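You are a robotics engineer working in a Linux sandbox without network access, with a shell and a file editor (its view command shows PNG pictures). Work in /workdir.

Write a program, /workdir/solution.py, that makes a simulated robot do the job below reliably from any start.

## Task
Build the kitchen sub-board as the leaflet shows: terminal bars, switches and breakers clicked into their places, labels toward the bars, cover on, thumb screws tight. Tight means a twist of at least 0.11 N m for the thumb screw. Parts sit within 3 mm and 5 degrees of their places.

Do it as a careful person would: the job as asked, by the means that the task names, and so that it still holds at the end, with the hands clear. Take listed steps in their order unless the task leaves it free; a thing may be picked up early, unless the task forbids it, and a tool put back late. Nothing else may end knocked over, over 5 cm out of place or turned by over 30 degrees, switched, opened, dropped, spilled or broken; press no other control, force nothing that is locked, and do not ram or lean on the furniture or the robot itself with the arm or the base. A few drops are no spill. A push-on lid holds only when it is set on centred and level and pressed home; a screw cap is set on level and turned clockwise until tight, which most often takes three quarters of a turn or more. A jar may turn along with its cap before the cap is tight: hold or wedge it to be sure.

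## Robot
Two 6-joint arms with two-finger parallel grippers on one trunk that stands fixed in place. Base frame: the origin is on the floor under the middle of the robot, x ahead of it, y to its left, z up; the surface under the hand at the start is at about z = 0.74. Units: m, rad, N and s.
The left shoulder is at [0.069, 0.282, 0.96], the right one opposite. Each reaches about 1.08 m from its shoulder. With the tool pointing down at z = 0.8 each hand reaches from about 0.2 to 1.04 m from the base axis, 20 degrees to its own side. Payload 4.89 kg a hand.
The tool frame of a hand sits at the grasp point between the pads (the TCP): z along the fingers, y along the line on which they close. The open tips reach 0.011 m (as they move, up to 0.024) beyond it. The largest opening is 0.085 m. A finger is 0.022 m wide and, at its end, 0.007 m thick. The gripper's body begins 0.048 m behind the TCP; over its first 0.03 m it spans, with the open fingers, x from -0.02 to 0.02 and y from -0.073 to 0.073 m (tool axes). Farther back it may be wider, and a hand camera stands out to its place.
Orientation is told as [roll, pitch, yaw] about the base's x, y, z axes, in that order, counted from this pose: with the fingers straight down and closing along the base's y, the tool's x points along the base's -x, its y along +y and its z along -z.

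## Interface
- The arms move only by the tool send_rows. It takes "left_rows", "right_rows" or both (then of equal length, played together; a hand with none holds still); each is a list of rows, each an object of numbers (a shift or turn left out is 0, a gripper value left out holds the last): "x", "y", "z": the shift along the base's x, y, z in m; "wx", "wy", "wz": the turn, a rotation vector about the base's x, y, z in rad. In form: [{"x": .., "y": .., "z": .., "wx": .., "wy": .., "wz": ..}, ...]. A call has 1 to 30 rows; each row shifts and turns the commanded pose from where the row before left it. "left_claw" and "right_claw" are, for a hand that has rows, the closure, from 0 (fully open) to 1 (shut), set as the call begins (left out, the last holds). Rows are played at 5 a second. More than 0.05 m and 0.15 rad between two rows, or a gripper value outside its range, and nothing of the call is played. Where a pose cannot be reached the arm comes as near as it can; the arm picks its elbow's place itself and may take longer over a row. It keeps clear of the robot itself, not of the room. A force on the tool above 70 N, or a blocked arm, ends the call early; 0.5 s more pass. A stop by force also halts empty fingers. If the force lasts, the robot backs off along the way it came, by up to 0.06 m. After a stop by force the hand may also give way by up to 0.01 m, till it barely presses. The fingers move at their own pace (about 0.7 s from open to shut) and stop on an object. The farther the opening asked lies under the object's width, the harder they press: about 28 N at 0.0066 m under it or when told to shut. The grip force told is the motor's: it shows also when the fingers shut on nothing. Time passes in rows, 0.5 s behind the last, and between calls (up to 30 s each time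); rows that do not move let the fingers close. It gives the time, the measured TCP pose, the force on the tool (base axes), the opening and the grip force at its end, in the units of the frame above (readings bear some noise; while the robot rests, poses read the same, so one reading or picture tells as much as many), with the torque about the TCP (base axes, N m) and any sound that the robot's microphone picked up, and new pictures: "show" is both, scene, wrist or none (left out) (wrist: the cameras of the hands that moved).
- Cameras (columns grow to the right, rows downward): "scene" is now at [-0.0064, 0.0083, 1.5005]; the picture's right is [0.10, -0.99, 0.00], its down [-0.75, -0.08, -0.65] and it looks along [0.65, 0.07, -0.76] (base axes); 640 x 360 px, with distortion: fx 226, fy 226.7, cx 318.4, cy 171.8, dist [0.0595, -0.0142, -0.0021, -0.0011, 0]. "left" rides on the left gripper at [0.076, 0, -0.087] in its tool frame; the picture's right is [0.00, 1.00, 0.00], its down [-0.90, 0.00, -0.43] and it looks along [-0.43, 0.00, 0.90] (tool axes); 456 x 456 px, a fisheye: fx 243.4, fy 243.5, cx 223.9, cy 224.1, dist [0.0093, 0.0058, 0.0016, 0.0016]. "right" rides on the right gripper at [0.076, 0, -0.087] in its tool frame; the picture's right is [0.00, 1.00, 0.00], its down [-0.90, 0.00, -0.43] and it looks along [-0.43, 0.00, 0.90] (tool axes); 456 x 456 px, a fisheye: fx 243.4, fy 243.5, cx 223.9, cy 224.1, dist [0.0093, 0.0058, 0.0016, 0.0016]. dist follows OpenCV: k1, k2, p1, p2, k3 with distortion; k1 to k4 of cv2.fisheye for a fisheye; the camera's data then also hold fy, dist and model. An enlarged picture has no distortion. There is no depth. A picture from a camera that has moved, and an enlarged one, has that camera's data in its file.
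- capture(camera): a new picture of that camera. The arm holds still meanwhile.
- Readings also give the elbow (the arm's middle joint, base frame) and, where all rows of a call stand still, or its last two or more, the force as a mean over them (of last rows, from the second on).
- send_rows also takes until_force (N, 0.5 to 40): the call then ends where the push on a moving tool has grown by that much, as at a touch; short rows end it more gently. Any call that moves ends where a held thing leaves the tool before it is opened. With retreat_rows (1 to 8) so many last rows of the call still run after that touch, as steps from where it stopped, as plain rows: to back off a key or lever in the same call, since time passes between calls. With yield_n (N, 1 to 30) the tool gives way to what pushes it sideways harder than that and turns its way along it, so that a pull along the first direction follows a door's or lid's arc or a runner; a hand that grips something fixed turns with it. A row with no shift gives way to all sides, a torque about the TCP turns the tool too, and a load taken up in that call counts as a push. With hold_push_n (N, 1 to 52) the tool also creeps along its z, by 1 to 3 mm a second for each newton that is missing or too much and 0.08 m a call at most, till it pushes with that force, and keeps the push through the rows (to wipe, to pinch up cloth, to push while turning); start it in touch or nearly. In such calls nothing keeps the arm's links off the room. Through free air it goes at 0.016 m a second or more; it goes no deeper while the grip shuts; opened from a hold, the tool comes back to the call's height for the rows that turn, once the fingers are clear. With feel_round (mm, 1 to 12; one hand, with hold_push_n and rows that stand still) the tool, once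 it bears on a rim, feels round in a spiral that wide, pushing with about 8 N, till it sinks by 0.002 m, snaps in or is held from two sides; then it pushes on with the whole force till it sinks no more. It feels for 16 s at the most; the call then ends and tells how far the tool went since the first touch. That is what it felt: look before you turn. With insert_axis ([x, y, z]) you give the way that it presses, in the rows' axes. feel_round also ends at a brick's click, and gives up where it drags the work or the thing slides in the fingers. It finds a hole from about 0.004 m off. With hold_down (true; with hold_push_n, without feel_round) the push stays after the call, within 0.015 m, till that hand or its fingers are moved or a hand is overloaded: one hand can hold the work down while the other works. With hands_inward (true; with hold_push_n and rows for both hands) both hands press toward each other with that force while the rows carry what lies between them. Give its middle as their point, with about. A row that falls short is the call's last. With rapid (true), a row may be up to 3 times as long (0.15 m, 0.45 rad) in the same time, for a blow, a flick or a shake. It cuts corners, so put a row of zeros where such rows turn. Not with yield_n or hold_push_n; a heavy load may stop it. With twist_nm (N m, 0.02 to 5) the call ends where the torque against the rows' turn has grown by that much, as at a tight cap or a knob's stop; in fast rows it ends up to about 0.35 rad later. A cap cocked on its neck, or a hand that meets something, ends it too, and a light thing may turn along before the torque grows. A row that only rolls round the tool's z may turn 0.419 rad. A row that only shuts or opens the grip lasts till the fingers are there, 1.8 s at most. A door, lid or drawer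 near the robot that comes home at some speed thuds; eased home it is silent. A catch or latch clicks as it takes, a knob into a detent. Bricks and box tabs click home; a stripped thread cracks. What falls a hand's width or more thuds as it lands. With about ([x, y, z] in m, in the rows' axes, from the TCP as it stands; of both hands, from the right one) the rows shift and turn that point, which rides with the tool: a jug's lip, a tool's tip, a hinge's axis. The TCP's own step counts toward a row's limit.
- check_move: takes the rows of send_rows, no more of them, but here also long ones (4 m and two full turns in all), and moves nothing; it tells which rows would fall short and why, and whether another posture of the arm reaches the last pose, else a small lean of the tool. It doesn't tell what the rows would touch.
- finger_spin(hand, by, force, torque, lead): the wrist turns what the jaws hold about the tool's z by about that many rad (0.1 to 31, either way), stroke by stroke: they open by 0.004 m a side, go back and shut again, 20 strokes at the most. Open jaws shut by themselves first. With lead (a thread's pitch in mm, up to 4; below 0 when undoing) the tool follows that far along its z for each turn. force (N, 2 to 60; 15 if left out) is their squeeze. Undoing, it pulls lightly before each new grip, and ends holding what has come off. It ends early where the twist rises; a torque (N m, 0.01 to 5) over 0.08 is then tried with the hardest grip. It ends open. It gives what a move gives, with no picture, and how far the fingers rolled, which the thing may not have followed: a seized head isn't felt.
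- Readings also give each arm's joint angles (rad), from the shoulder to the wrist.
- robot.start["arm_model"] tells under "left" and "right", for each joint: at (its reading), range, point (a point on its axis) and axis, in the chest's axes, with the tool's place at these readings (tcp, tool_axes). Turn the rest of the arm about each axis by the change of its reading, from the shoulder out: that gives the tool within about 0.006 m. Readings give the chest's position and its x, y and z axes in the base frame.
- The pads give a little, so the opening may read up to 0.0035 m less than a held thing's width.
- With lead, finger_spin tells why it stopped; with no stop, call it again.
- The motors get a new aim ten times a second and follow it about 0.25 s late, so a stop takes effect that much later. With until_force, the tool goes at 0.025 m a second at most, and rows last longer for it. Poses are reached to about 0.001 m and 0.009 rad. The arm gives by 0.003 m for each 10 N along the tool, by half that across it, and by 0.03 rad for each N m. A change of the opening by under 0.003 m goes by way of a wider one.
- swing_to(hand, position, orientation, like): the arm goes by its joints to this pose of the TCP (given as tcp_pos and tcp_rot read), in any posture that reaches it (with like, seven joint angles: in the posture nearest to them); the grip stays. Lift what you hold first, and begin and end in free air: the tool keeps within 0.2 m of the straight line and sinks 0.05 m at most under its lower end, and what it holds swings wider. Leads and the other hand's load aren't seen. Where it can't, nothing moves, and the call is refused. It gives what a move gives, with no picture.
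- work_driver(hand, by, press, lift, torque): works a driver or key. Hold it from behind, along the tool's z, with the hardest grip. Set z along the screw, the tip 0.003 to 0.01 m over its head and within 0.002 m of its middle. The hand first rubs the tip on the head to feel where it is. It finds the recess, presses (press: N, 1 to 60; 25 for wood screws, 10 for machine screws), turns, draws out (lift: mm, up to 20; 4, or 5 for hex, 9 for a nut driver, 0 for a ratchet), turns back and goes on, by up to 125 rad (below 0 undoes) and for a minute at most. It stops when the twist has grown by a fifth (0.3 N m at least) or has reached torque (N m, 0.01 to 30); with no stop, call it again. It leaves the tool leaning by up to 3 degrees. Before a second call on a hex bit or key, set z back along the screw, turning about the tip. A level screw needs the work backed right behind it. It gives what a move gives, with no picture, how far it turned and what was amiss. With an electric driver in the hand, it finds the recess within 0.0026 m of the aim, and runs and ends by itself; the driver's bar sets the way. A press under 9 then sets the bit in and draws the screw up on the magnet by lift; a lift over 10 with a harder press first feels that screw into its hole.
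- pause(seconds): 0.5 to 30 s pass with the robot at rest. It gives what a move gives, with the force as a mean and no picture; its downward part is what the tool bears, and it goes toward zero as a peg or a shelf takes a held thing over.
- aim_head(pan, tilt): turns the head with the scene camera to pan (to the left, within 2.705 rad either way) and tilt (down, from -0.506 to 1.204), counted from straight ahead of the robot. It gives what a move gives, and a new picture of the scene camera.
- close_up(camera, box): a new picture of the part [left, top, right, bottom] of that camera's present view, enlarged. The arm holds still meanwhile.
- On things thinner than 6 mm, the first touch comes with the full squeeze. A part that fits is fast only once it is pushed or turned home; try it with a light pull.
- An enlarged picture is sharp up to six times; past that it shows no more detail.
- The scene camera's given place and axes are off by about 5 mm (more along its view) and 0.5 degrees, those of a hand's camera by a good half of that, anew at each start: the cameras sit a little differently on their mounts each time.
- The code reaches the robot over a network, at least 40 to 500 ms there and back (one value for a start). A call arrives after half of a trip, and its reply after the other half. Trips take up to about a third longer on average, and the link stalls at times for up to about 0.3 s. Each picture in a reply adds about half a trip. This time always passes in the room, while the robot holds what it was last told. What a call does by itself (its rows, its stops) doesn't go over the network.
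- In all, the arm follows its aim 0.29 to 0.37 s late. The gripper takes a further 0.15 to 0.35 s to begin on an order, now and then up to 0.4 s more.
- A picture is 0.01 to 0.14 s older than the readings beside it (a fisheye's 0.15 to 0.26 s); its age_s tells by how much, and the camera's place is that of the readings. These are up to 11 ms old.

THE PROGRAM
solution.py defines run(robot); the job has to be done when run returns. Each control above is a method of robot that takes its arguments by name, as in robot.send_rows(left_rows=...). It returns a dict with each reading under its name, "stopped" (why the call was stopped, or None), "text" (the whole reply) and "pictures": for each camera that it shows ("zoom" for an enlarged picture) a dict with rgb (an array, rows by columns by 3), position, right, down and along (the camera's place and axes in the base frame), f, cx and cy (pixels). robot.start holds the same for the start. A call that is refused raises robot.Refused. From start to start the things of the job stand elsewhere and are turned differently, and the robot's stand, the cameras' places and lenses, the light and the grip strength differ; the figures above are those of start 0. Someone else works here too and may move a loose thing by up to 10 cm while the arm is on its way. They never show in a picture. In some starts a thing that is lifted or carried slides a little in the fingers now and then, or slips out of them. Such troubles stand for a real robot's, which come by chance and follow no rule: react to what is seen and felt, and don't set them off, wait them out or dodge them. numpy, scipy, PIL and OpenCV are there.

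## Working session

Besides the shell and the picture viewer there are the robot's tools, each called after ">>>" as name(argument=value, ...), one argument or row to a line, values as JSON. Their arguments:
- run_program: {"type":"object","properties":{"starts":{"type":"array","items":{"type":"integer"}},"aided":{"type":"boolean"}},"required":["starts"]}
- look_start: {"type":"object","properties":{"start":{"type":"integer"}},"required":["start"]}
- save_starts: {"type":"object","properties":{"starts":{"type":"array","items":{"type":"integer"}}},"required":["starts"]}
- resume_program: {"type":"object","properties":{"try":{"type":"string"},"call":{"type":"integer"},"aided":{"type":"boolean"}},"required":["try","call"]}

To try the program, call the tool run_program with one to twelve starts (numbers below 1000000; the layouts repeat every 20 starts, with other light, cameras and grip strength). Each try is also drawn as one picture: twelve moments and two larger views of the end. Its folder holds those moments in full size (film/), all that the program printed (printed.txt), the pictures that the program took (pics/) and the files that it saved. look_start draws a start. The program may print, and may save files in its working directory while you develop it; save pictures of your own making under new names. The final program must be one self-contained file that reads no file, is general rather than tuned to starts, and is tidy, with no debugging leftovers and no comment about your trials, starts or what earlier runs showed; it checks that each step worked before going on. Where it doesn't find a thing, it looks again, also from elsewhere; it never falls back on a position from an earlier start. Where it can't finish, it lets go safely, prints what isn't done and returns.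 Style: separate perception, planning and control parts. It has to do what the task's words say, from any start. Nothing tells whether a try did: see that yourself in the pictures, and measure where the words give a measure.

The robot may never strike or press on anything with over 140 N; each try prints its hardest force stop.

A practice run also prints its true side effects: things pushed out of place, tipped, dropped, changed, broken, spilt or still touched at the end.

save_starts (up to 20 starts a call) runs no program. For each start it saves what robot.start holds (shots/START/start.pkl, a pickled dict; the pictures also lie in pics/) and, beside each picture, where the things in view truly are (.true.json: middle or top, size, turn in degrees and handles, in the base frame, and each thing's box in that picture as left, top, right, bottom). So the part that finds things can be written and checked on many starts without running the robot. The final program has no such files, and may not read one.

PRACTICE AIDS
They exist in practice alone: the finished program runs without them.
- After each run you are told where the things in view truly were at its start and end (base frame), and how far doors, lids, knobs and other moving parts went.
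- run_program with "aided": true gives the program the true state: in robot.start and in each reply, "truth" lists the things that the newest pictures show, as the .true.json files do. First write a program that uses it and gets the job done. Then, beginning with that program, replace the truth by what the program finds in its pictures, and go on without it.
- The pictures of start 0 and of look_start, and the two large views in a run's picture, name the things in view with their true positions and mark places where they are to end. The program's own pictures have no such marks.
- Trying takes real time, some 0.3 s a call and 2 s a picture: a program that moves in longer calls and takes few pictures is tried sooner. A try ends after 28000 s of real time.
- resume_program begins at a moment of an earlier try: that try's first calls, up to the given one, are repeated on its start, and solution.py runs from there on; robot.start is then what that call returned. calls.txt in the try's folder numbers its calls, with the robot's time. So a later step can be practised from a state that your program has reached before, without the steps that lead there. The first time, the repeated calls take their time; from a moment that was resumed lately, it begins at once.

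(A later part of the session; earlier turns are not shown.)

```bash
cd /workdir && cat src/g_job.py && cat dev/log.py && ls dev tools runs | head -120
```

```text
# ======================================================================================
# The job
# ======================================================================================

STATIONS = {"left": ((0.58, 0.22), (0.81, 0.22), (0.81, 0.56), (0.58, 0.56)),
            "right": ((0.58, -0.12), (0.81, -0.12), (0.81, -0.46), (0.58, -0.46))}
MORE_STATIONS = {"left": ((0.42, 0.3), (0.7, 0.05), (0.7, 0.4), (0.7, 0.72), (0.42, 0.6)),
                 "right": ((0.42, -0.1), (0.7, -0.29), (0.7, -0.62), (0.42, -0.45))}
STATION_HEIGHT = 0.35
SIDE_STEPS = ((-0.1, 0), (0.01, 0.12), (0.01, -0.12))
# For calibration: how the hand leans forward and outward, its roll, and where the box is in the camera's frame.
SQUINTS = ((0, 0, 0, (0, -0.04, 0.22)), (0, 0, 1.7, (0.12, -0.08, 0.26)), (0, 0.4, 0.8, (0, -0.05, 0.36)),
           (0.4, 0, 0, (0, -0.13, 0.25)), (0, 0, -1.7, (-0.12, -0.08, 0.26)), (0, -0.4, -0.8, (0, -0.03, 0.24)),
           (0, 0, 2.6, (0, -0.04, 0.3)), (-0.3, 0, 0, (0, -0.04, 0.3)))
TRIES = 4
TIGHT, MOST_STROKES = 0.16, 60


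class Unfinished(Exception):
    """The job cannot be finished."""


def around(thing, pose, border):
    """The corners of a box around the thing at this pose, with a border at its sides."""
    corners = apply(pose, thing.shape.corners)
    low, high = corners.min(0) - (border, border, 0), corners.max(0) + (border, border, 0)
    return np.array(list(itertools.product(*zip(low, high))))


class Job:
    def __init__(self, robot):
        self.scene = Scene()
        self.head = Head(robot)
        self.hands = {name: Hand(robot, name) for name in STATIONS}
        self.tight, self.taken_from = [], None

    # ---- getting about

    def travel(self, hand, goal):
        hand.follow(route(hand.rig, hand.aim, goal, self.scene, self.scene.obstacles(hand.load)))

    def hover(self, hand, pose):
        """Brings the hand to travelling height over the pose, or as near to that as is free."""
        self.travel(hand, perch(hand.rig, pose, self.scene, self.scene.obstacles(hand.load)))

    def station(self, x, y, height=STATION_HEIGHT):
        return shift(x, y, self.scene.table_z + height) @ DOWN

    def park(self, hand):
        goal = self.station(0.42, 0.64 * hand.arm.side)
        if apart(hand.pose, goal)[0] > 0.02:
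            self.travel(hand, goal)

    def use(self, name):
        """That hand, once the other is out of its way."""
        for other in self.hands.values():
            if other.name != name:
                self.park(other)
        return self.hands[name]

    def hand_for(self, place):
        """The hand that is to look at a place: the one on that side or, near the middle, the one that is nearer."""
        return self.use(min(self.hands.values(), key=lambda hand: 0.2 * np.linalg.norm(hand.pose[:3, 3] - place)
                            - hand.arm.side * (place[1] - 0.04)).name)

    # ---- looking

    def survey(self, stations):
        """Wide pictures from the stations."""
        views = []
        for name, places in stations.items():
            for x, y in places:
                hand = self.use(name)
                self.hover(hand, self.station(x, y))
                hand.spread(WIDEST)
                views.append(hand.look())
        return views

    def inspect(self, points, sides=3):
        """Enlarged pictures of the points, from so many sides."""
        middle, views = points.mean(0), []
        hand = self.hand_for(middle)
        for dx, dy in SIDE_STEPS[:sides]:
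            self.hover(hand, self.station(max(middle[0] + dx, 0.36), middle[1] + dy, 0.26))
            hand.spread(WIDEST)
            views.append(hand.look(points))
        return views

    def locate(self, thing, views, thorough=False):
        """Notes the thing's pose, or None. A part that is not plain from the views is inspected."""
        scene = self.scene
        if not isinstance(thing, Part):
            scene.search(thing, views)
            return
        for fit in scene.candidates(thing, views, thorough):
            thing.pose = fit.pose
            if fit.weight > SURE_FIT:
                return
            close = self.inspect(around(thing, thing.pose, 0.03), 3 if thorough else 1)
            fit = scene.best_fit_at(thing, scene.sights(close, thing), thing.middle[:2], thorough)
            if fit.weight > GOOD_FIT:
                thing.pose = fit.pose
                scene.track(thing, close + views, GOOD_FIT)
                return
        thing.pose = None

    def find(self, thing):
        """Looks for a thing that is not where it was: around its last place, then all over the table."""
        last, thing.pose = thing.pose, None
        views = []
        if last is not None:
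            views = self.inspect(around(thing, shift(z=self.scene.table_z - last[2, 3]) @ last, 0.11))
        for stations, thorough in (({}, False), ({}, True), (STATIONS, False), (MORE_STATIONS, False), ({}, True)):
            views += self.survey(stations)
            if views:
                self.locate(thing, views, thorough)
            if thing.pose is not None:
                return
        raise Setback(f"the {thing.name} is not to be found")

    def calibrate(self, name):
        """Finds how a hand's camera sits, from pictures of the box taken at several angles and distances."""
        scene, box, views = self.scene, self.scene.box, []
        if box.pose is None:
            self.find(box)
        hand = self.use(name)
        for forward, outward, roll, seen_at in SQUINTS:
            side = hand.arm.side
            pose = hand.arm.pose_at(box.middle, unit(np.array([forward, outward * side, -1])), roll)
            pose = shift(*(box.middle - apply(pose @ hand.mount, seen_at))) @ pose
            if len(views) < 6 and hand.rig.slack([pose], scene.obstacles(), 0.03) > 0.015:
                self.travel(hand, pose)
                views.append(hand.look(apply(box.pose, box.shape.corners)))
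        if not scene.calibrate(hand.camera, views):
            raise Setback("the pictures of the box do not agree")

    def take_stock(self):
        """Surveys the table, calibrates both hand cameras and finds everything."""
        scene = self.scene
        views = self.survey(STATIONS)
        for hand in self.hands.values():
            self.park(hand)
        head_views = [self.head.look(pan, 0.62) for pan in (0.2, -0.3)]
        for camera in (self.head.camera, *(hand.camera for hand in self.hands.values())):
            camera.balance([view for view in views + head_views if view.camera is camera], scene.table_z)
        scene.measure_table(views)
        scene.search(scene.box, views, rough=True)
        for stand in scene.stands:
            scene.search(stand, views + head_views, rough=True)
        for name in self.hands:
            self.persist(f"calibrating the {name} camera", self.calibrate, name)
        for thing in sorted(scene.parts, key=lambda part: part.colour in ("slate", "dark")) + scene.boards:
            self.locate(thing, views)
        scene.search_block(views)

    def check_part(self, hand, part, border):
        """Brings a loose part's pose up to date. Tells whether it is still where it was."""
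        before = part.pose
        if not self.scene.track(part, [hand.look(around(part, before, border))]):
            self.find(part)
        distance, angle = apart(before, part.pose)
        return distance < 4 * MM and angle * part.shape.radius < 4 * MM

    def check_hold(self, hand):
        """Measures how the part sits in the fingers. Tells whether it could be made out."""
        part = hand.load
        found = self.scene.track_held(part, hand.look(around(part, part.pose, 6 * MM)), hand.pose)
        hand.hold = inv(hand.pose) @ part.pose
        return found

    def check_box(self, hand, part, border):
        """Measures where the box is, by the surroundings of the part's seat. Tells whether it is still where it was."""
        scene, before = self.scene, self.scene.box.pose
        if not scene.track(scene.box, [hand.look(around(part, before @ part.seat, border))]):
            raise Setback("the box is not where it was")
        return apart(before, scene.box.pose)[0] < 4 * MM

    # ---- handling

    def grasp(self, part, shunned):
        """Takes hold of the part where it is. Returns the hand and the plan. Grasps that fail are shunned."""
        if part.pose is None:
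            self.find(part)
        for _ in range(4):
            plan = plan_transfer(self.scene, part, [hand.arm for hand in self.hands.values()], shunned)
            hand = self.use(plan.arm.name)
            ready = plan.tool @ shift(z=-standoff(part, plan.tool, plan.opening))
            self.hover(hand, part.pose @ ready)
            hand.spread(plan.opening)
            if self.check_part(hand, part, 0.035):
                self.travel(hand, part.pose @ ready)
                if self.check_part(hand, part, 0.012):
                    break
        else:
            raise Setback("it is never where it was seen last")
        grip = part.pose @ plan.tool
        shunned.append(grip)
        hand.feel(part.pose @ ready @ shift(z=6 * MM), 4)
        if hand.feel(grip, 4) and apart(hand.pose, grip)[0] > 3 * MM:
            hand.follow([part.pose @ ready])
            raise Setback("a finger met something on the way down")
        self.taken_from = part.pose
        hand.take(part, plan.width)
        hand.hold = squared(hand.hold, inv(plan.tool))
        shunned.pop()
        return hand, plan

    def lift(self, hand):
        if hand.feel(shift(z=0.025) @ hand.aim, 8):
            self.let_go(hand)
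            raise Setback("it is stuck where it lies")

    def let_go(self, hand):
        """Opens the fingers a little and draws the hand back from the part."""
        part, opening = hand.load, hand.width + 2 * RELEASE_GAP
        back = standoff(part, inv(hand.hold), opening)
        hand.spread(opening)
        hand.follow([hand.aim @ shift(z=-back)])

    def set_down(self, hand, targets=()):
        """Sets what the hand holds down at one of the targets, or else at any free place."""
        scene, part = self.scene, hand.load
        self.hover(hand, hand.aim)
        self.check_hold(hand)
        tool, obstacles = inv(hand.hold), scene.obstacles(part)
        for group in itertools.chain([targets], set_down_targets(scene, part), [[self.taken_from]]):
            choice = best_put(hand.arm, [t for t in group if lean(t @ tool) < MOST_LEAN + 0.2], tool, hand.width, obstacles)
            if choice:
                goal = choice[1] @ tool
                self.travel(hand, shift(z=0.015) @ goal)
                hand.feel(shift(z=-5 * MM) @ goal, 3, 3 * MM)
                self.let_go(hand)
                return
        raise Setback("there is no place to set it down")

    def seated_tool(self, hand, seat):
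        """Where the tool is once its load sits at this seat, if the hand has room there."""
        goal = self.scene.box.pose @ seat @ inv(hand.hold)
        if Rig(hand.arm, hand.width).slack([goal], self.scene.obstacles(hand.load)) < -3 * MM:
            raise Setback("held as it is, the hand has no room at the seat")
        return goal

    def check_load(self, hand, border):
        """Measures the hold and the box. Tells whether both are about as they were."""
        before = hand.hold
        if not self.check_hold(hand):
            raise Setback("it does not sit in the fingers as it should")
        return self.check_box(hand, hand.load, border) and apart(before, hand.hold)[0] < 4 * MM

    def insert(self, hand, seat):
        """Brings the hand's load over its seat and pushes it home."""
        part, box = hand.load, self.scene.box
        for _ in range(3):
            self.hover(hand, self.seated_tool(hand, seat))
            if self.check_load(hand, 0.07):
                break
        start = shift(*box.pose[:3, :3] @ part.lead_in) @ self.seated_tool(hand, seat)
        self.travel(hand, shift(z=max(0.0, hand.aim[2, 3] - start[2, 3])) @ start)
        for attempt in range(10):
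            met = hand.feel(start, 4)
            if met:
                hand.follow([shift(z=6 * MM) @ hand.aim])
            steady = self.check_load(hand, 0.04)
            goal = self.seated_tool(hand, seat)
            if steady and not met and self.push_home(hand, goal, attempt):
                return
            start = shift(*box.pose[:3, :3] @ part.lead_in) @ goal
            start[2, 3] = start[2, 3] if met else goal[2, 3] + part.lead_in[2]
        raise Setback("it does not go into its seat")

    def push_home(self, hand, goal, attempt):
        """One push from over the seat. Tells whether the part went home; if not, it is lifted again.
        Later attempts push harder and aim at points on a narrow spiral."""
        part = hand.load
        goal = shift(*apply(turn(Z * 2.4 * attempt), X * 0.45 * MM * np.sqrt(attempt))) @ goal
        hand.feel(shift(z=min(part.lead_in[2], hand.aim[2, 3] - goal[2, 3])) @ goal, 4, 2 * MM)
        force = part.push * (1 + 0.07 * attempt)
        hand.press(goal[2, 3], force)
        for _ in range(0 if part.pull else 2):
            if hand.pose[2, 3] - goal[2, 3] > 2.5 * MM:
                hand.grope(2.8 * MM)
                hand.press(goal[2, 3], force)
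        height = hand.pose[2, 3] - goal[2, 3]
        if height < 2.5 * MM and not part.pull:
            return True
        if height < (2.5 * MM if part.clicked else 1.2 * MM if attempt > 1 else -np.inf):
            if hand.feel(shift(z=6 * MM) @ hand.aim, part.pull, 1 * MM):
                return True
        hand.feel(shift(z=goal[2, 3] + part.lead_in[2] - hand.aim[2, 3]) @ hand.aim, 7, 2 * MM)
        return False

    def fit(self, part, shunned):
        """Takes the part to its seat, if need be by way of other places, and checks it there."""
        scene = self.scene
        if part.pull or part.pose is None or not scene.is_seated(part):
            hand, plan = self.grasp(part, shunned)
            for _ in range(3):
                if not plan.to_seat:
                    self.lift(hand)
                    self.set_down(hand, [plan.target])
                    hand, plan = self.grasp(part, shunned)
            if not plan.to_seat:
                self.let_go(hand)
                raise Setback("setting it down does not bring it nearer to its seat")
            if scene.is_seated(part, above=9 * MM):
                seat = scene.seat_of(part, part.pose)
                home = self.push_home(hand, self.seated_tool(hand, seat), 0)
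            else:
                seat, home = scene.seat_of(part, plan.target), False
            if not home:
                self.lift(hand)
                self.insert(hand, seat)
            self.let_go(hand)
            hand.spread(max(hand.opening, 0.06))
            view = hand.look(around(part, scene.box.pose @ part.seat, 0.04))
            if not (scene.track(scene.box, [view]) and scene.track(part, [view]) and scene.is_seated(part)):
                raise Setback("it is not in its seat")
        scene.join(part)

    def tighten(self, screw):
        """Runs a thumb screw down, stroke by stroke, until it takes the twist that makes it tight."""
        scene, box = self.scene, self.scene.box
        arm, tool = plan_turning(scene, screw, [hand.arm for hand in self.hands.values()])
        hand = self.use(arm.name)
        for height in (0.09, 0.025):
            self.travel(hand, shift(z=height) @ box.pose @ tool)
            hand.spread(SCREW_HEAD + 2 * RELEASE_GAP)
            self.check_box(hand, screw, 0.07)
        grip = box.pose @ tool
        hand.feel(shift(z=0.02) @ grip, 4)
        if hand.feel(grip, 4) and apart(hand.pose, grip)[0] > 3 * MM:
            raise Setback("a finger met something on the way down")
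        try:
            for _ in range(MOST_STROKES):
                if hand.stroke(grip, STROKE, SCREW_HEAD, TIGHT, 0.2) and hand.stroke(grip, 0.6, SCREW_HEAD, TIGHT, 0.05):
                    self.tight.append(screw)
                    return
            raise Setback("it does not get tight")
        finally:
            hand.roll_to(grip, SCREW_HEAD + 2 * RELEASE_GAP)
            hand.follow([shift(z=0.03) @ hand.aim])

    # ---- the whole

    def free_hands(self):
        for hand in self.hands.values():
            if hand.load and hand.feel(shift(z=0.02) @ hand.aim, 7, 2 * MM):
                self.let_go(hand)
            if hand.load:
                self.set_down(hand)
            self.hover(hand, hand.aim)

    def recover(self):
        """Frees both hands and brings the scene up to date."""
        scene = self.scene
        self.free_hands()
        views = self.survey(STATIONS)
        things = [thing for thing in (scene.box, *scene.loose) if thing.pose is not None]
        lost = [(thing, thing.pose) for thing in things if not scene.track(thing, views)]
        for thing, _ in lost:
            thing.pose = None
        for thing, last in lost:
            thing.pose = last
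            self.find(thing)

    def persist(self, what, step, *arguments):
        """Does a step; after a setback it takes stock and tries again."""
        for attempt in range(TRIES):
            try:
                if attempt:
                    self.recover()
                return step(*arguments)
            except Setback as setback:
                print(f"{what}: {setback}")
        raise Unfinished(what)

    def build(self):
        self.take_stock()
        for part in self.scene.loose:
            self.persist(f"fitting the {part.name}", self.fit, part, [])
        for screw in self.scene.parts[-2:]:
            self.persist(f"tightening the {screw.name}", self.tighten, screw)

    def withdraw(self):
        """Sets down what is still held and takes the hands away."""
        try:
            self.free_hands()
            for hand in self.hands.values():
                self.park(hand)
        except Setback as setback:
            print(f"taking the hands away: {setback}")

    def undone(self):
        return ([f"fitting the {part.name}" for part in self.scene.loose]
                + [f"tightening the {screw.name}" for screw in self.scene.parts[-2:] if screw not in self.tight])


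def run(robot):
    job = Job(robot)
    try:
        job.build()
    except (Unfinished, Setback) as reason:
        print(f"Given up: {reason}")
    job.withdraw()
    print("Not done: " + "; ".join(job.undone()) if job.undone() else "The sub-board is built.")
import pickle, time, traceback, os
LOG = dict(views=[], truth={}, t=0.0, n=globals().get('RESUME_N', 0), job=None, wall=time.time(), cpu=time.process_time())
def say(*a):
    with open('log.txt', 'a') as f:
        print('%3d %5.0f' % (LOG['n'], LOG['t']), *a, file=f)
def r1(v, k=1e3, n=1): return '[' + ' '.join('%.*f' % (n, x * k) for x in np.ravel(v)) + ']'
TRUE = {'back box': 'sub-board back box', 'cover': 'sub-board cover', 'main switch': 'red main switch', 'trip switch': 'grey trip switch', 'hob breaker': 'purple hob breaker', 'oven breaker': 'orange oven breaker', 'socket breaker': 'teal socket breaker', 'light breaker': 'yellow light breaker', 'first thumb screw': 'thumb screw', 'second thumb screw': 'thumb screw'}
def versus(name, shape, pose):
    if pose is None: return 'None'
    m = apply(pose, shape.middle if name != 'back box' else (0, 0, 0.0355)); yaw = np.degrees(np.arctan2(pose[1, 0], pose[0, 0])); tilt = np.degrees(np.arccos(np.clip(pose[2, 2], -1, 1)))
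    s = '%s y%.1f t%.1f' % (r1(m), yaw, tilt)
    ts = LOG['truth'].get(TRUE.get(name, name))
    if ts:
        t = min(ts, key=lambda t: np.linalg.norm(m - t['centre']))
        s += ' | true d%s y%.0f t%.0f' % (r1(m - t['centre']), t['yaw'], t['tilt'])
    return s
class Spy:
    def __init__(self, robot):
        self._r = robot; self.start = robot.start; self.Refused = robot.Refused; self._truth(robot.start)
    def _truth(self, o):
        t = o.get('truth') or []; t = t if isinstance(t, list) else t.get('things', [])
        if t:
            LOG['truth'] = {}
            for k in t:
                if 'size' in k: LOG['truth'].setdefault(k['name'], []).append(k)
    def __getattr__(self, name):
        f = getattr(self._r, name)
        def call(**k):
            o = f(**k); LOG['n'] += 1; LOG['t'] = o.get('t', LOG['t']); self._truth(o)
            if name in ('send_rows', 'finger_spin'):
                h = k.get('hand') or ('left' if 'left_rows' in k else 'right')
                opts = {a: (round(b, 2) if isinstance(b, float) else b) for a, b in k.items() if not a.endswith('rows') and a != 'hand'}
                if opts or o.get('stopped') or o.get('heard') or LOG.get('all'):
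                    say('   ', h[0], len(k.get(h + '_rows', [])), opts, r1(o[h + '_tcp_pos']), 'F', r1(o[h + '_force'], 1, 0), 'Tz %.2f' % o[h + '_wrist_torque'][2], 'w%.1f' % (o[h + '_opening'] * 1e3), 'g%.0f' % o[h + '_gripper_force'], str(o.get('stopped') or '').replace(' (%s hand)' % h, '').replace('stopped in row ', '').replace('the force on the tool', 'F')[:int(LOG.get('w', 40))], o.get('heard') or '')
            return o
        return call
def wrap(owner, name, after=None, before=None):
    get = (lambda: owner[name]) if isinstance(owner, dict) else (lambda: getattr(owner, name))
    f = get()
    def g(*a, **k):
        if before: before(*a, **k)
        t0 = time.process_time()
        try: r = f(*a, **k)
        except Setback as e:
            if not getattr(e, 'said', 0): say('!!', name, e); e.said = 1
            raise
        if after: after(r, time.process_time() - t0, *a, **k)
        return r
    if isinstance(owner, dict): owner[name] = g
    else: setattr(owner, name, g)
def name_of(shape):
    s = LOG['job'].scene
    return next((t.name for t in [s.box, *s.parts, *s.stands, *s.boards, s.block] if t.shape is shape), '?')
def fit_text(f, shape): return 'e%.2f c%.2f s%.1f %s' % (f.edges, f.colours, f.seen, versus(name_of(shape), shape, f.pose))
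def keep_view(v, dt, who, *a):
    job = LOG['job']; s = job.scene; v.number = len(LOG['views'])
    hand = getattr(who, 'name', 'scene')
    if hand != 'scene':
        pass
    LOG['views'].append(dict(n=LOG['n'], hand=hand, png=cv2.imencode('.png', v.rgb.astype(np.uint8))[1], stated=v.stated, f=v.f, centre=v.centre, tool=getattr(who, 'pose', None), opening=getattr(who, 'opening', None),
        load=getattr(getattr(who, 'load', None), 'name', None), before={t.name: t.pose for t in s.known()}, fitted=[p.name for p in s.fitted], truth=LOG['truth'], fits=[]))
def said_fit(f, dt, sights, shape, *a):
    ns = [s.view.number for s in sights]
    for n in ns: LOG['views'][n]['fits'].append((name_of(shape), f.pose, f.edges, f.colours))
    say('  see', name_of(shape)[:9], 'v%s' % (ns[0] if len(ns) == 1 else len(ns) * '*'), fit_text(f, shape))
def said_plan(p, dt, scene, part, *a):
    t = part.pose @ p.tool
    say('  plan', p.arm.name, 'seat' if p.to_seat else 'DOWN at ' + r1(p.target[:3, 3], n=0), 'w%.0f/%.0f' % (p.width * 1e3, p.opening * 1e3), 'tcp', r1(p.tool[:3, 3], n=0), 'z', r1(p.tool[:3, 2], 1, 2), 'lean %.2f/%.2f' % (lean(t), lean(p.target @ p.tool)), 'roll %.1f/%.1f' % (p.arm.roll(t), p.arm.roll(p.target @ p.tool)), '%.0fs' % dt)
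G = globals()
wrap(Hand, 'look', keep_view); wrap(Head, 'look', keep_view)
wrap(G, 'follow_up', said_fit); wrap(G, 'plan_transfer', said_plan); wrap(G, 'route')
wrap(Scene, 'best_fit_at', lambda f, dt, s, th, *a: say('  spot', th.name[:9], fit_text(f, th.shape), '%.0fs' % dt))
wrap(Scene, 'search_block', lambda f, dt, s, *a: say('  block', fit_text(f, s.block.shape)))
wrap(Scene, 'calibrate', lambda ok, dt, s, cam, vs: say('  cal', ok, len(vs), r1(step_between(frame(), cam.correction)), versus('back box', s.box.shape, s.box.pose)))
wrap(Scene, 'track_held', lambda ok, dt, s, part, v, tool: say('  held', ok, r1(step_between(part._before, part.pose)[:3] @ tool[:3, :3]), r1(step_between(part._before, part.pose)[3:] @ tool[:3, :3], n=0)), lambda s, part, v, tool: setattr(part, '_before', part.pose))
wrap(Scene, 'join', lambda ok, dt, s, part: part.pose is not None and say('  JOIN', part.name, r1(step_between(s.seat_of(part, part.pose), inv(s.box.pose) @ part.pose))))
wrap(Job, 'push_home', lambda ok, dt, j, hand, goal, *a: say('  push', ok, r1(step_between(goal, hand.pose))))
wrap(Hand, 'press', lambda r, dt, h, z, f: say('  pressed %.1f' % ((h.pose[2, 3] - z) * 1e3), r1(step_between(h.load.seat, inv(LOG['job'].scene.box.pose) @ h.load.pose)[:3])))
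for n in ('grasp', 'insert', 'set_down', 'recover', 'find', 'check_load', 'tighten', 'fit', 'calibrate'):
    if hasattr(Job, n): wrap(Job, n, before=(lambda n: lambda *a, **k: say(' ', n.upper()))(n) if n in ('set_down', 'recover', 'find', 'tighten') else None)
def save_state(job, tag):
    s = job.scene
    state = dict(poses={t.name: t.pose for t in [s.box, *s.parts, *s.stands, *s.boards, s.block]}, fitted=[p.name for p in s.fitted], table_z=s.table_z, cams={n: (h.camera.correction, h.camera.table) for n, h in job.hands.items()}, head=job.head.camera.table, mounts={n: h.mount for n, h in job.hands.items()})
    LOG.setdefault('states', {})[LOG['n']] = (tag, state)
wrap(Job, 'persist', before=lambda j, what, *a: (say('==', what), save_state(j, what)))
_init = Job.__init__
def _job_init(self, robot):
    LOG['job'] = self; _init(self, robot)
    if 'RESUME' in G:
        st = pickle.loads(bytes.fromhex(RESUME)); s = self.scene; s.table_z = st['table_z']
        for t in [s.box, *s.parts, *s.stands, *s.boards, s.block]: t.pose = None if st['poses'][t.name] is None else np.array(st['poses'][t.name])
        for p in s.parts:
            if p.name in st['fitted']: s.join(p)
        for n, h in self.hands.items(): h.camera.correction, h.camera.table = map(np.array, st['cams'][n])
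        self.take_stock = lambda: None
Job.__init__ = _job_init
_run = run
def run(robot):
    try: _run(Spy(robot))
    except Exception:
        say(traceback.format_exc()); print('crash')
    finally:
        save_state(LOG['job'], 'end'); say('cpu %.0f wall %.0f' % (time.process_time() - LOG['cpu'], time.time() - LOG['wall']))
        pickle.dump({k: v for k, v in LOG.items() if k != 'job'}, open('log.pkl', 'wb'))
dev:
arm1.py
cov1.py
log.py
res.py
survey0.py

runs:
002_start11
003_start11
004_start11
005_start11
006_start20
006_start32
007_start11
008_start11
009_start100
009_start101
009_start102
009_start103
009_start104
009_start105
009_start106
009_start107
009_start108
009_start109
010_start110
010_start111
010_start112
010_start113
010_start114
010_start115
010_start116
010_start117
010_start118
010_start119
011_start131
012_start131
013_start131x
014_start205
014_start216
015_start205
016_start205
017_start216
017_start303
017_start309

tools:
an1.py
an2.py
ba.py
base.py
build.py
c1.py
c2.py
collect.py
core.py
data.py
dbg.py
ed.py
g1.py
g2.py
geo.py
h1.py
mont.py
mz.py
names.py
ortho.py
pal0.py
palfit.py
resume.py
s1.txt
s2.txt
samples0.pkl
samples1.pkl
show.py
t1.py
t2.py
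t3.py
t4.py
tab.py
tcal.py
tri.py
truecal.py
tsearch.py
```

```bash
cd /workdir && cat dev/cov1.py && ls runs/017_start303 && awk '/== fitting the cover/{f=1} f' runs/017_start303/log.txt | cut -c1-190 | head -120
```

```text
_push = Job.push_home
def _scan(self, hand, goal, attempt):
    if hand.load.name != 'cover' or LOG.get('scanned'): return _push(self, hand, goal, attempt)
    LOG['scanned'] = 1
    part = hand.load; box = self.scene.box; R = box.pose[:3, :3]
    def at(dx, dy, z): return shift(*R @ np.array([dx, dy, z]) * MM) @ box.pose @ part.seat @ inv(hand.hold)
    def rel():
        s = step_between(part.seat, inv(box.pose) @ hand.pose @ hand.hold); c = apply(inv(box.pose) @ hand.pose @ hand.hold, (0, -0.014, 0.036)) - (0, -0.014, 0.071)
        return r1(c) + r1(s[3:], n=0)
    def reset(dx, dy):
        hand.feel(shift(z=(27 * MM + at(0, 0, 0)[2, 3] - hand.aim[2, 3])) @ hand.aim, 7, 2 * MM)
        self.check_hold(hand)
        hand.follow([at(dx, dy, 27)])
    say('BOX', r1(box.pose[:3, 3]))
    for dy in (-1, 0, 1, 2):
        for dx in (-1, 0, 1, 2):
            reset(dx, dy)
            st = hand.feel(at(dx, dy, 15), 3, 1 * MM)
            say('SCAN', dx, dy, 'BLOCK' if st else 'free', rel())
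    for dx, dy in ((-1.5, -1.5), (2.5, 0), (0.5, 2.7)):
        reset(dx, dy)
        st = hand.feel(at(dx, dy, 15), 3, 1 * MM); say('DITHER from', dx, dy, st, rel())
        a = np.sqrt(np.arange(29) / 28); c = shift(z=-1.5 * MM) @ hand.aim
        poses = [shift(*(2.8 * MM * k * np.array([np.cos(k * 19), np.sin(k * 19), 0]))) @ c for k in a]
        hand._play(poses[:1], 1); say('   pre', rel())
        st = hand._play(poses[1:], 0, until_force=4); say('   spiral', st, rel())
        st = hand.feel(shift(z=-8 * MM) @ hand.aim, 4, 1 * MM); say('   down', st, rel())
    for dx, dy in ((-1.5, -1.5), (2.5, 0), (0.5, 2.7)):
        reset(dx, dy)
        hand.feel(at(dx, dy, 15), 3, 1 * MM); say('FEEL from', dx, dy, rel())
        o = hand.robot.send_rows(**{hand.name + '_rows': [{}] * 3}, hold_push_n=3, feel_round=4); hand._read(o); hand.aim = hand.pose
        say('   ', o['text'].split('\n')[0][:300], o['stopped'], rel())
    reset(0, 0)
    return False
Job.push_home = _scan
calls.txt
film
film.png
log.pkl
log.txt
pics
printed.txt
solution.py
353   876 == fitting the cover
353   876   plan left seat w13/27 tcp [0 37 64] z [0.00 0.00 -1.00] lean 0.01/0.00 roll -1.3/1.7 1s
356   892     l 2 {'left_claw': 0.68} [559.0 272.4 886.3] F [0 -0 -0] Tz 0.02 w26.6 g0  
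357   892   see cover v116 e0.89 c0.58 s0.9 [592.1 280.6 777.6] y103.5 t0.2 | true d[0.1 0.6 1.6] y104 t0
359   895   see cover v117 e0.81 c0.58 s0.9 [592.0 280.5 776.7] y103.6 t0.4 | true d[0.0 0.5 0.7] y104 t0
360   897     l 2 {'until_force': 4} [555.8 272.8 834.3] F [-0 1 0] Tz 0.01 w26.6 g0  
361   899     l 5 {'until_force': 4} [555.9 273.0 816.1] F [1 0 -0] Tz 0.03 w26.6 g0  
362   901     l 3 {'left_claw': 1.0} [555.9 273.1 816.1] F [-1 -1 0] Tz 0.01 w14.0 g23  
363   903     l 6 {'until_force': 8} [555.7 272.0 841.1] F [-0 0 -3] Tz 0.04 w14.0 g23  
366   913   see cover v118 e0.80 c0.41 s0.8 [627.9 -30.7 893.2] y-111.8 t0.0 | true d[0.9 -0.7 0.2] y-112 t1
366   913   held True [-0.9 0.9 -0.1] [-1 -1 3]
367   913   see back box v119 e0.63 c0.61 s0.3 [630.0 -29.1 774.5] y-111.2 t0.1 | true d[0.0 0.9 -0.5] y-111 t0
369   922     l 13 {'until_force': 4} [665.9 -44.9 869.8] F [-2 0 -2] Tz 0.01 w14.0 g23  
370   922   see cover v120 e0.81 c0.43 s0.8 [631.8 -29.3 830.3] y-111.2 t0.0 | true d[0.8 0.7 0.3] y-111 t0
370   922   held True [-0.0 0.0 -0.1] [2 0 -0]
371   922   see back box v121 e0.71 c0.63 s0.3 [629.8 -28.8 774.7] y-111.5 t0.0 | true d[-0.2 1.2 -0.3] y-111 t0
371   922 BOX [629.8 -28.9 739.2]
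372   926     l 1 {'until_force': 7} [666.0 -44.9 869.4] F [0 -0 -2] Tz -0.02 w14.0 g22  
373   926   see cover v122 e0.80 c0.43 s0.8 [631.8 -29.4 829.7] y-111.2 t0.0 | true d[0.8 0.6 0.7] y-111 t0
373   926   held True [-0.0 0.0 -0.0] [1 -0 -0]
375   932     l 13 {'until_force': 3} [664.1 -43.3 863.7] F [-0 0 -2] Tz -0.02 w14.0 g22 10: F changed by as much as was asked; t 
375   932 SCAN -1 -1 BLOCK [-1.2 -0.9 22.6][-0 3 -3]
376   934     l 3 {'until_force': 7} [664.5 -43.2 867.4] F [-0 -0 -2] Tz 0.01 w14.0 g23  
377   934   see cover v123 e0.73 c0.42 s0.8 [630.4 -27.2 828.4] y-111.6 t0.0 | true d[0.4 -0.2 0.4] y-112 t0
377   934   held True [-0.1 0.0 -0.3] [2 -3 -0]
379   940     l 12 {'until_force': 3} [664.4 -43.5 855.6] F [-0 -0 -2] Tz -0.01 w14.0 g23  
379   940 SCAN 0 -1 free [-0.5 -0.8 14.9][-1 -4 3]
380   942     l 7 {'until_force': 7} [664.6 -44.3 867.1] F [1 1 -2] Tz 0.00 w14.0 g23  
381   942   see cover v124 e0.77 c0.44 s0.8 [630.5 -28.8 827.7] y-111.3 t0.0 | true d[0.5 0.2 0.7] y-111 t1
381   942   held True [0.1 -0.0 0.2] [-1 1 1]
383   949     l 12 {'until_force': 3} [663.6 -45.3 854.7] F [-0 -1 -2] Tz -0.02 w14.0 g23  
383   949 SCAN 1 -1 free [1.1 -0.7 13.8][-1 4 3]
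384   951     l 7 {'until_force': 7} [664.5 -44.9 867.6] F [0 -0 -2] Tz 0.02 w14.0 g22  
385   951   see cover v125 e0.79 c0.42 s0.8 [630.3 -28.8 828.6] y-111.3 t0.5 | true d[0.3 0.2 0.6] y-111 t0
385   951   held True [-0.1 -0.1 -0.3] [1 -3 0]
387   958     l 13 {'until_force': 3} [663.8 -46.0 856.5] F [0 -1 -3] Tz 0.01 w14.0 g22  
387   958 SCAN 2 -1 free [2.0 -0.2 15.7][2 -3 3]
388   960     l 6 {'until_force': 7} [662.8 -47.3 867.8] F [-0 -1 -2] Tz -0.01 w14.0 g23  
389   960   see cover v126 e0.72 c0.44 s0.8 [628.7 -31.8 828.3] y-111.3 t0.7 | true d[0.7 0.2 0.3] y-111 t1
389   960   held True [0.1 0.1 0.3] [-2 3 -0]
391   966     l 13 {'until_force': 3} [665.1 -43.1 862.0] F [-0 0 -1] Tz 0.00 w14.0 g23 11: F changed by as much as was asked; t 
391   966 SCAN -1 0 BLOCK [-1.3 -0.1 21.0][0 -8 -3]
392   968     l 4 {'until_force': 7} [664.9 -42.2 868.0] F [1 0 -2] Tz -0.01 w14.0 g22  
393   968   see cover v127 e0.70 c0.44 s0.8 [630.8 -26.5 829.4] y-111.4 t0.7 | true d[0.8 0.5 1.4] y-111 t1
393   968   held True [0.2 0.4 -0.7] [-4 4 -3]
395   974     l 12 {'until_force': 3} [665.6 -44.2 854.8] F [-1 -1 -2] Tz 0.01 w14.0 g23  
395   974 SCAN 0 0 free [-0.8 0.6 14.4][-1 3 2]
396   977     l 7 {'until_force': 7} [665.2 -44.4 867.7] F [0 0 -2] Tz -0.01 w14.0 g23  
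397   977   see cover v128 e0.75 c0.42 s0.8 [631.0 -28.4 828.2] y-111.5 t0.6 | true d[0.0 0.6 0.2] y-111 t0
397   977   held True [0.1 0.0 0.4] [-3 4 1]
399   983     l 13 {'until_force': 3} [663.9 -45.4 856.0] F [-0 -1 -2] Tz -0.03 w14.0 g23  
399   983 SCAN 1 0 free [0.5 -0.1 14.7][6 11 -1]
400   985     l 6 {'until_force': 7} [664.4 -45.1 868.0] F [-0 -0 -2] Tz -0.03 w14.0 g22  
401   985   see cover v129 e0.74 c0.43 s0.8 [630.8 -29.0 828.4] y-111.5 t0.9 | true d[0.8 0.0 0.4] y-111 t1
401   985   held True [-0.1 -0.0 -0.1] [1 -2 -0]
403   992     l 13 {'until_force': 3} [664.3 -46.9 855.0] F [0 0 -2] Tz -0.01 w14.0 g23  
403   992 SCAN 2 0 free [2.1 0.6 14.2][-1 3 -0]
404   994     l 7 {'until_force': 7} [663.5 -45.6 868.2] F [0 -0 -2] Tz 0.00 w14.0 g23  
405   994   see cover v130 e0.74 c0.43 s0.8 [629.8 -29.9 828.4] y-111.5 t0.8 | true d[0.8 0.1 0.4] y-111 t0
405   994   held True [0.1 -0.0 0.3] [-1 3 1]
407  1000     l 13 {'until_force': 3} [665.4 -44.7 862.8] F [1 0 -1] Tz -0.02 w14.0 g23 10: F changed by as much as was asked; t 
407  1000 SCAN -1 1 BLOCK [-0.3 0.9 21.7][-2 -1 -1]
408  1002     l 3 {'until_force': 7} [665.6 -43.9 868.7] F [-0 1 -2] Tz 0.02 w14.0 g23  
409  1002   see cover v131 e0.74 c0.43 s0.8 [631.7 -28.3 829.4] y-111.6 t1.1 | true d[0.7 -0.3 0.4] y-111 t1
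409  1002   held True [0.3 0.2 -0.2] [-3 4 1]
411  1008     l 13 {'until_force': 3} [665.6 -44.8 863.0] F [-1 1 -2] Tz -0.05 w14.0 g23 9: F changed by as much as was asked; th 
411  1008 SCAN 0 1 BLOCK [-0.4 1.1 22.1][-3 1 -1]
412  1009     l 3 {'until_force': 7} [665.8 -44.6 868.1] F [-0 1 -2] Tz -0.01 w14.0 g23  
413  1009   see cover v132 e0.78 c0.42 s0.8 [631.7 -28.7 828.6] y-111.5 t0.7 | true d[0.7 0.3 0.6] y-111 t1
413  1009   held True [0.1 0.1 -0.2] [-2 3 -0]
415  1015     l 12 {'until_force': 3} [665.2 -46.3 863.6] F [-0 -0 -1] Tz -0.01 w14.0 g23 8: F changed by as much as was asked; th 
415  1015 SCAN 1 1 BLOCK [1.0 1.5 22.5][2 2 -0]
416  1016     l 3 {'until_force': 7} [664.6 -46.9 867.8] F [0 -0 -1] Tz -0.03 w14.0 g22  
417  1016   see cover v133 e0.75 c0.43 s0.8 [631.2 -31.3 829.1] y-111.5 t0.0 | true d[0.2 -0.3 1.1] y-111 t0
417  1016   held True [-0.4 -0.0 -1.1] [1 -12 0]
419  1022     l 12 {'until_force': 3} [665.0 -47.3 864.3] F [1 0 -2] Tz 0.02 w14.0 g22 7: F changed by as much as was asked; th 
419  1022 SCAN 2 1 BLOCK [2.5 1.6 24.4][-1 1 2]
420  1023     l 2 {'until_force': 7} [665.3 -47.5 866.6] F [0 0 -2] Tz -0.01 w14.0 g23  
421  1023   see cover v134 e0.71 c0.43 s0.8 [631.3 -31.6 828.0] y-111.3 t0.0 | true d[0.3 0.4 1.0] y-111 t1
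421  1023   held True [0.0 -0.1 -0.1] [5 4 -3]
423  1028     l 12 {'until_force': 3} [666.4 -45.2 862.7] F [0 -1 -2] Tz 0.02 w14.0 g23 7: F changed by as much as was asked; th 
423  1028 SCAN -1 2 BLOCK [-0.3 1.7 23.4][-6 2 2]
424  1030     l 3 {'until_force': 7} [665.7 -45.0 867.9] F [-0 0 -2] Tz -0.02 w14.0 g23  
425  1030   see cover v135 e0.71 c0.41 s0.8 [631.5 -28.9 830.0] y-111.3 t0.0 | true d[0.5 0.1 1.0] y-111 t1
425  1030   held True [-0.2 0.2 -0.2] [-4 -7 -1]
427  1035     l 13 {'until_force': 3} [666.2 -44.3 863.2] F [0 0 -1] Tz 0.00 w14.0 g23 8: F changed by as much as was asked; th 
427  1035 SCAN 0 2 BLOCK [-1.1 1.4 23.5][0 7 1]
428  1037     l 2 {'until_force': 7} [665.7 -43.7 867.3] F [0 -1 -2] Tz -0.01 w14.0 g23  
429  1037   see cover v136 e0.73 c0.41 s0.8 [631.9 -28.1 829.1] y-111.4 t0.0 | true d[0.9 -0.1 1.1] y-112 t1
429  1037   held True [-0.1 0.1 -0.1] [-7 -0 2]
431  1041     l 12 {'until_force': 3} [665.9 -46.8 864.1] F [-1 0 -1] Tz 0.04 w14.0 g22 5: F changed by as much as was asked; th 
431  1041 SCAN 1 2 BLOCK [1.6 2.4 24.1][3 -3 0]
432  1043     l 2 {'until_force': 7} [666.6 -46.3 867.1] F [-1 -0 -2] Tz -0.02 w14.0 g23  
433  1043   see cover v137 e0.72 c0.42 s0.8 [632.6 -30.6 828.9] y-111.5 t0.0 | true d[0.6 0.4 0.9] y-112 t1
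433  1043   held True [-0.1 0.1 0.1] [1 2 1]
435  1048     l 13 {'until_force': 3} [665.2 -47.1 862.7] F [-1 -0 -2] Tz 0.03 w14.0 g23 8: F changed by as much as was asked; th 
435  1048 SCAN 2 2 BLOCK [1.8 1.7 22.9][-1 2 -0]
436  1050     l 3 {'until_force': 7} [665.5 -47.6 867.0] F [0 1 -2] Tz 0.00 w14.0 g23  
437  1050   see cover v138 e0.74 c0.40 s0.8 [631.6 -31.3 828.2] y-111.6 t0.0 | true d[0.6 0.7 1.2] y-112 t0
437  1050   held True [-0.0 -0.0 0.0] [1 -1 1]
439  1055     l 12 {'until_force': 3} [664.4 -43.7 862.3] F [-2 -1 -2] Tz -0.01 w14.0 g22 8: F changed by as much as was asked; th 
439  1055 DITHER from -1.5 -1.5 True [-0.6 -0.2 22.3][4 -10 -0]
440  1056    pre [-1.2 -1.0 22.5][-2 -8 1]
441  1059     l 28 {'until_force': 4} [663.6 -43.4 862.1] F [3 0 -0] Tz -0.01 w14.0 g23 8: F changed by as much as was asked; th 
441  1059    spiral True [-0.5 -1.1 22.1][3 -10 2]
442  1061     l 9 {'until_force': 4} [663.5 -44.0 857.9] F [3 -2 -2] Tz -0.01 w14.0 g22 8: F changed by as much as was asked; th 
442  1061    down True [0.1 -1.0 17.9][4 -12 2]
443  1063     l 5 {'until_force': 7} [662.6 -44.2 867.4] F [3 -1 -3] Tz -0.13 w14.0 g23  
444  1063   see cover v139 e0.66 c0.45 s0.8 [628.7 -29.7 828.4] y-111.7 t3.7 | true d[0.7 0.3 1.4] y-112 t4
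444  1063   held True [2.7 -0.8 0.7] [20 58 0]
446  1068     l 12 {'until_force': 3} [663.7 -47.7 862.3] F [0 0 -2] Tz -0.02 w14.0 g23 6: F changed by as much as was asked; th 
446  1068 DITHER from 2.5 0 True [1.9 -0.2 22.9][-5 8 3]
447  1070    pre [1.9 -0.1 21.7][-5 8 3]
448  1072     l 28 {'until_force': 4} [662.5 -47.6 861.6] F [3 -0 -2] Tz -0.06 w14.0 g23 8: F changed by as much as was asked; th 
448  1072    spiral True [2.1 -1.2 22.0][-1 10 1]
449  1076     l 9 {'until_force': 4} [662.7 -47.9 853.5] F [2 -0 -2] Tz -0.03 w14.0 g23 9: F changed by as much as was asked; th 
449  1076    down True [2.3 -1.0 14.1][-5 8 1]
450  1078     l 7 {'until_force': 7} [662.0 -48.5 866.0] F [0 -0 -2] Tz 0.05 w14.0 g23  
451  1078   see cover v140 e0.65 c0.39 s0.8 [628.1 -31.2 828.2] y-111.3 t0.0 | true d[1.1 0.8 1.2] y-111 t1
451  1078   held True [-0.0 -0.2 -0.0] [1 -1 0]
```

```bash
cd /workdir && awk '/FEEL from/{f=1} f' runs/017_start303/log.txt | grep -v "see \|claw" | cut -c1-150 | sed -n 12,100p
```

```text
470  1134     l 13 {'until_force': 3} [665.7 -48.1 862.9] F [0 -0 -1] Tz 0.01 w14.0 g23 7: F changed by as much as was asked; th 
470  1134 FEEL from 0.5 2.7 [0.3 2.4 23.5][-5 -0 -1]
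471  1143     l 3 {'hold_push_n': 3, 'feel_round': 4} [664.5 -45.8 845.4] F [0 0 -1] Tz 0.01 w14.0 g22 3: it sank and bears again, or is held f 
471  1143     t: 1143.4 stopped in row 3 (left hand): it sank and bears again, or is held from two sides; the commanded pose is now the measured one [
472  1146     l 11 {'until_force': 7} [664.3 -45.5 865.7] F [-0 -0 -2] Tz 0.04 w14.0 g23  
473  1146   held True [0.7 -0.2 0.1] [0 15 1]
475  1151     l 4 {'until_force': 4} [664.9 -45.1 868.4] F [0 1 -2] Tz 0.01 w14.0 g23  
476  1151   held True [-0.1 0.0 -0.1] [4 0 -0]
478  1156     l 4 {'until_force': 4} [663.6 -47.4 866.9] F [0 0 -2] Tz -0.01 w14.0 g23  
479  1158     l 29 {'until_force': 3.21} [663.1 -46.1 862.8] F [-1 -0 -2] Tz 0.01 w14.0 g23 8: F changed by as much as was asked; th 
479  1158   pressed 23.3 [-0.3 -0.8 23.3]
481  1164     l 29 {'until_force': 4} [663.7 -44.8 861.6] F [1 -2 -1] Tz -0.09 w14.0 g23 19: F changed by as much as was asked; t 
482  1166     l 29 {'until_force': 3.21} [663.4 -44.9 857.7] F [3 -2 -3] Tz -0.09 w14.0 g23 7: F changed by as much as was asked; th 
482  1166   pressed 18.2 [-1.2 -0.3 17.8]
484  1170     l 29 {'until_force': 4} [663.6 -44.6 856.8] F [2 -3 -0] Tz -0.18 w14.0 g23 6: F changed by as much as was asked; th 
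485  1171     l 29 {'until_force': 3.21} [663.2 -44.7 856.1] F [3 -4 -2] Tz -0.02 w14.0 g23 4: F changed by as much as was asked; th 
485  1171   pressed 16.6 [-1.3 -0.6 16.2]
486  1173     l 6 {'until_force': 7} [662.6 -42.8 867.1] F [-1 0 -2] Tz 0.00 w14.0 g23  
486  1173   push False [-1.5 3.6 27.6 -3.0 -1.1 4.0]
487  1174     l 1 {'until_force': 4} [663.2 -45.1 866.2] F [1 -0 -2] Tz -0.03 w14.0 g23  
488  1174   held True [-0.1 -0.6 0.7] [15 -3 0]
490  1179     l 1 {'until_force': 4} [663.4 -45.3 867.1] F [0 1 -2] Tz 0.01 w14.0 g23  
491  1184     l 29 {'until_force': 3.42} [663.5 -45.6 849.7] F [-1 -0 -1] Tz 0.02 w14.0 g22 20: F changed by as much as was asked; t 
491  1184   pressed 10.0 [-0.2 -0.8 10.2]
493  1186     l 29 {'until_force': 4} [663.9 -46.3 848.2] F [-0 1 0] Tz 0.03 w14.0 g23 4: F changed by as much as was asked; th 
494  1189     l 29 {'until_force': 3.42} [664.4 -46.2 845.3] F [0 0 -2] Tz 0.05 w14.0 g23 8: F changed by as much as was asked; th 
494  1189   pressed 5.6 [0.5 -0.0 5.9]
496  1192     l 29 {'until_force': 4} [665.3 -45.7 845.4] F [-1 0 1] Tz 0.00 w14.0 g22 4: F changed by as much as was asked; th 
497  1193     l 24 {'until_force': 3.42} [665.3 -45.6 845.5] F [0 -1 -2] Tz -0.01 w14.0 g23 4: F changed by as much as was asked; th 
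497  1193   pressed 5.8 [-0.3 0.7 6.0]
498  1196     l 11 {'until_force': 7} [665.5 -46.2 865.8] F [0 1 -2] Tz 0.00 w14.0 g23  
498  1196   push False [1.3 -0.2 26.1 4.7 8.4 1.1]
499  1198     l 1 {'until_force': 4} [664.2 -46.4 865.7] F [0 -0 -2] Tz 0.01 w14.0 g22  
500  1198   held True [1.0 -0.2 0.1] [0 21 -2]
502  1202     l 1 {'until_force': 4} [664.3 -46.3 865.2] F [0 0 -2] Tz 0.02 w14.0 g22  
503  1207     l 29 {'until_force': 3.63} [663.6 -45.9 848.9] F [-1 -1 -1] Tz -0.04 w14.0 g23 19: F changed by as much as was asked; t 
503  1207   pressed 9.2 [-0.5 -0.1 9.2]
505  1212     l 29 {'until_force': 4} [665.5 -46.1 847.3] F [-4 -2 -1] Tz 0.00 w14.0 g23 15: F changed by as much as was asked; t 
506  1214     l 26 {'until_force': 3.63} [665.4 -45.7 845.4] F [-2 -2 -2] Tz 0.03 w14.0 g22 9: F changed by as much as was asked; th 
506  1214   pressed 5.7 [-1.0 1.5 5.7]
508  1219     l 29 {'until_force': 4} [665.8 -45.8 845.0] F [-3 -1 0] Tz -0.01 w14.0 g22 14: F changed by as much as was asked; t 
509  1221     l 22 {'until_force': 3.63} [665.9 -45.8 845.0] F [-4 -1 1] Tz 0.03 w14.0 g23 4: F changed by as much as was asked; th 
509  1221   pressed 5.3 [-1.1 1.6 5.5]
510  1224     l 11 {'until_force': 7} [667.8 -44.1 866.7] F [-0 -1 -2] Tz 0.09 w14.0 g23  
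510  1224   push False [4.1 2.3 27.0 5.7 0.7 0.1]
511  1225     l 1 {'until_force': 4} [666.3 -45.7 868.3] F [-0 0 -1] Tz 0.02 w14.0 g23  
512  1225   held True [1.3 0.3 -0.6] [-5 26 -2]
514  1230     l 1 {'until_force': 4} [664.8 -46.3 867.5] F [0 0 -2] Tz 0.00 w14.0 g23  
515  1235     l 29 {'until_force': 3.84} [664.2 -46.3 845.0] F [-0 0 -1] Tz -0.04 w14.0 g22 21: F changed by as much as was asked; t 
515  1235   pressed 5.3 [-0.4 0.5 5.2]
517  1238     l 29 {'until_force': 4} [664.6 -46.6 845.0] F [1 1 1] Tz 0.06 w14.0 g22 5: F changed by as much as was asked; th 
518  1239     l 21 {'until_force': 3.84} [664.6 -46.5 845.0] F [0 0 0] Tz -0.09 w14.0 g23 2: F changed by as much as was asked; th 
518  1239   pressed 5.3 [-0.6 0.9 5.3]
520  1242     l 29 {'until_force': 4} [664.6 -46.1 844.9] F [-1 -0 1] Tz 0.08 w14.0 g22 7: F changed by as much as was asked; th 
521  1244     l 21 {'until_force': 3.84} [664.3 -46.2 845.0] F [0 -0 -1] Tz 0.07 w14.0 g23 4: F changed by as much as was asked; th 
521  1244   pressed 5.3 [-0.9 0.6 5.2]
522  1247     l 11 {'until_force': 7} [663.6 -46.2 866.5] F [0 -0 -2] Tz -0.03 w14.0 g22  
522  1247   push False [-0.4 0.5 26.8 5.7 -7.2 0.7]
523  1248     l 1 {'until_force': 4} [664.0 -45.8 867.4] F [0 -0 -2] Tz -0.02 w14.0 g23  
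524  1248   held True [1.1 0.3 -0.7] [-3 25 -3]
526  1253     l 1 {'until_force': 4} [664.0 -46.6 865.3] F [0 -1 -2] Tz -0.01 w14.0 g23  
527  1258     l 29 {'until_force': 4.05} [663.5 -46.8 845.2] F [0 0 -1] Tz 0.03 w14.0 g22 21: F changed by as much as was asked; t 
527  1258   pressed 6.9 [0.8 -0.1 7.1]
529  1261     l 29 {'until_force': 4} [664.2 -47.3 844.9] F [-1 1 3] Tz 0.01 w14.0 g23 4: F changed by as much as was asked; th 
530  1263     l 23 {'until_force': 4.05} [664.2 -47.4 844.9] F [1 0 0] Tz -0.02 w14.0 g22 5: F changed by as much as was asked; th 
530  1263   pressed 6.6 [1.2 0.7 6.8]
532  1266     l 29 {'until_force': 4} [664.4 -48.1 843.2] F [-1 -4 1] Tz 0.01 w14.0 g23 5: F changed by as much as was asked; th 
533  1267     l 20 {'until_force': 4.05} [664.8 -48.1 843.1] F [-3 -2 0] Tz 0.01 w14.0 g23 3: F changed by as much as was asked; th 
533  1267   pressed 4.8 [1.3 0.8 5.4]
534  1270     l 12 {'until_force': 7} [665.8 -46.2 864.3] F [0 -1 -1] Tz 0.02 w14.0 g22  
534  1270   push False [2.1 0.2 26.0 1.0 2.6 0.9]
535  1272     l 1 {'until_force': 4} [663.6 -44.4 864.6] F [0 0 -2] Tz -0.03 w14.0 g23  
536  1272   held True [0.6 0.1 -0.2] [-5 16 3]
538  1276     l 1 {'until_force': 4} [662.6 -44.2 864.7] F [-0 0 -2] Tz 0.03 w14.0 g23  
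539  1278     l 29 {'until_force': 4.26} [663.7 -44.5 860.7] F [-0 -0 -3] Tz 0.03 w14.0 g23 8: F changed by as much as was asked; th 
539  1278   pressed 21.7 [-2.1 -0.2 21.4]
541  1284     l 29 {'until_force': 4} [664.4 -43.4 859.3] F [-1 -4 -1] Tz -0.02 w14.0 g23 17: F changed by as much as was asked; t 
542  1286     l 29 {'until_force': 4.26} [664.3 -43.5 857.6] F [1 -1 -1] Tz 0.11 w14.0 g23 6: F changed by as much as was asked; th 
542  1286   pressed 18.6 [-3.1 0.1 18.2]
544  1291     l 29 {'until_force': 4} [665.6 -43.3 856.5] F [-0 -3 -0] Tz 0.13 w14.0 g23 16: F changed by as much as was asked; t 
545  1293     l 29 {'until_force': 4.26} [665.6 -43.1 855.7] F [-0 -3 -2] Tz 0.01 w14.0 g22 5: F changed by as much as was asked; th 
545  1293   pressed 16.7 [-3.6 1.1 16.3]
546  1295     l 6 {'until_force': 7} [665.4 -42.6 864.3] F [-0 -2 -3] Tz 0.21 w14.0 g23  
546  1295   push False [1.8 4.5 25.3 -6.7 -10.7 1.3]
547  1296     l 1 {'until_force': 4} [663.3 -45.7 865.1] F [0 1 -2] Tz -0.02 w14.0 g23  
548  1296   held True [3.7 0.4 -0.1] [-9 78 1]
550  1301     l 2 {'until_force': 4} [662.9 -48.2 865.1] F [-0 0 -2] Tz 0.03 w14.0 g22  
551  1306     l 29 {'until_force': 4.47} [664.0 -48.5 844.2] F [-0 -1 -1] Tz 0.00 w14.0 g23 22: F changed by as much as was asked; t 
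551  1306   pressed 3.9 [-0.4 0.8 4.1]
```

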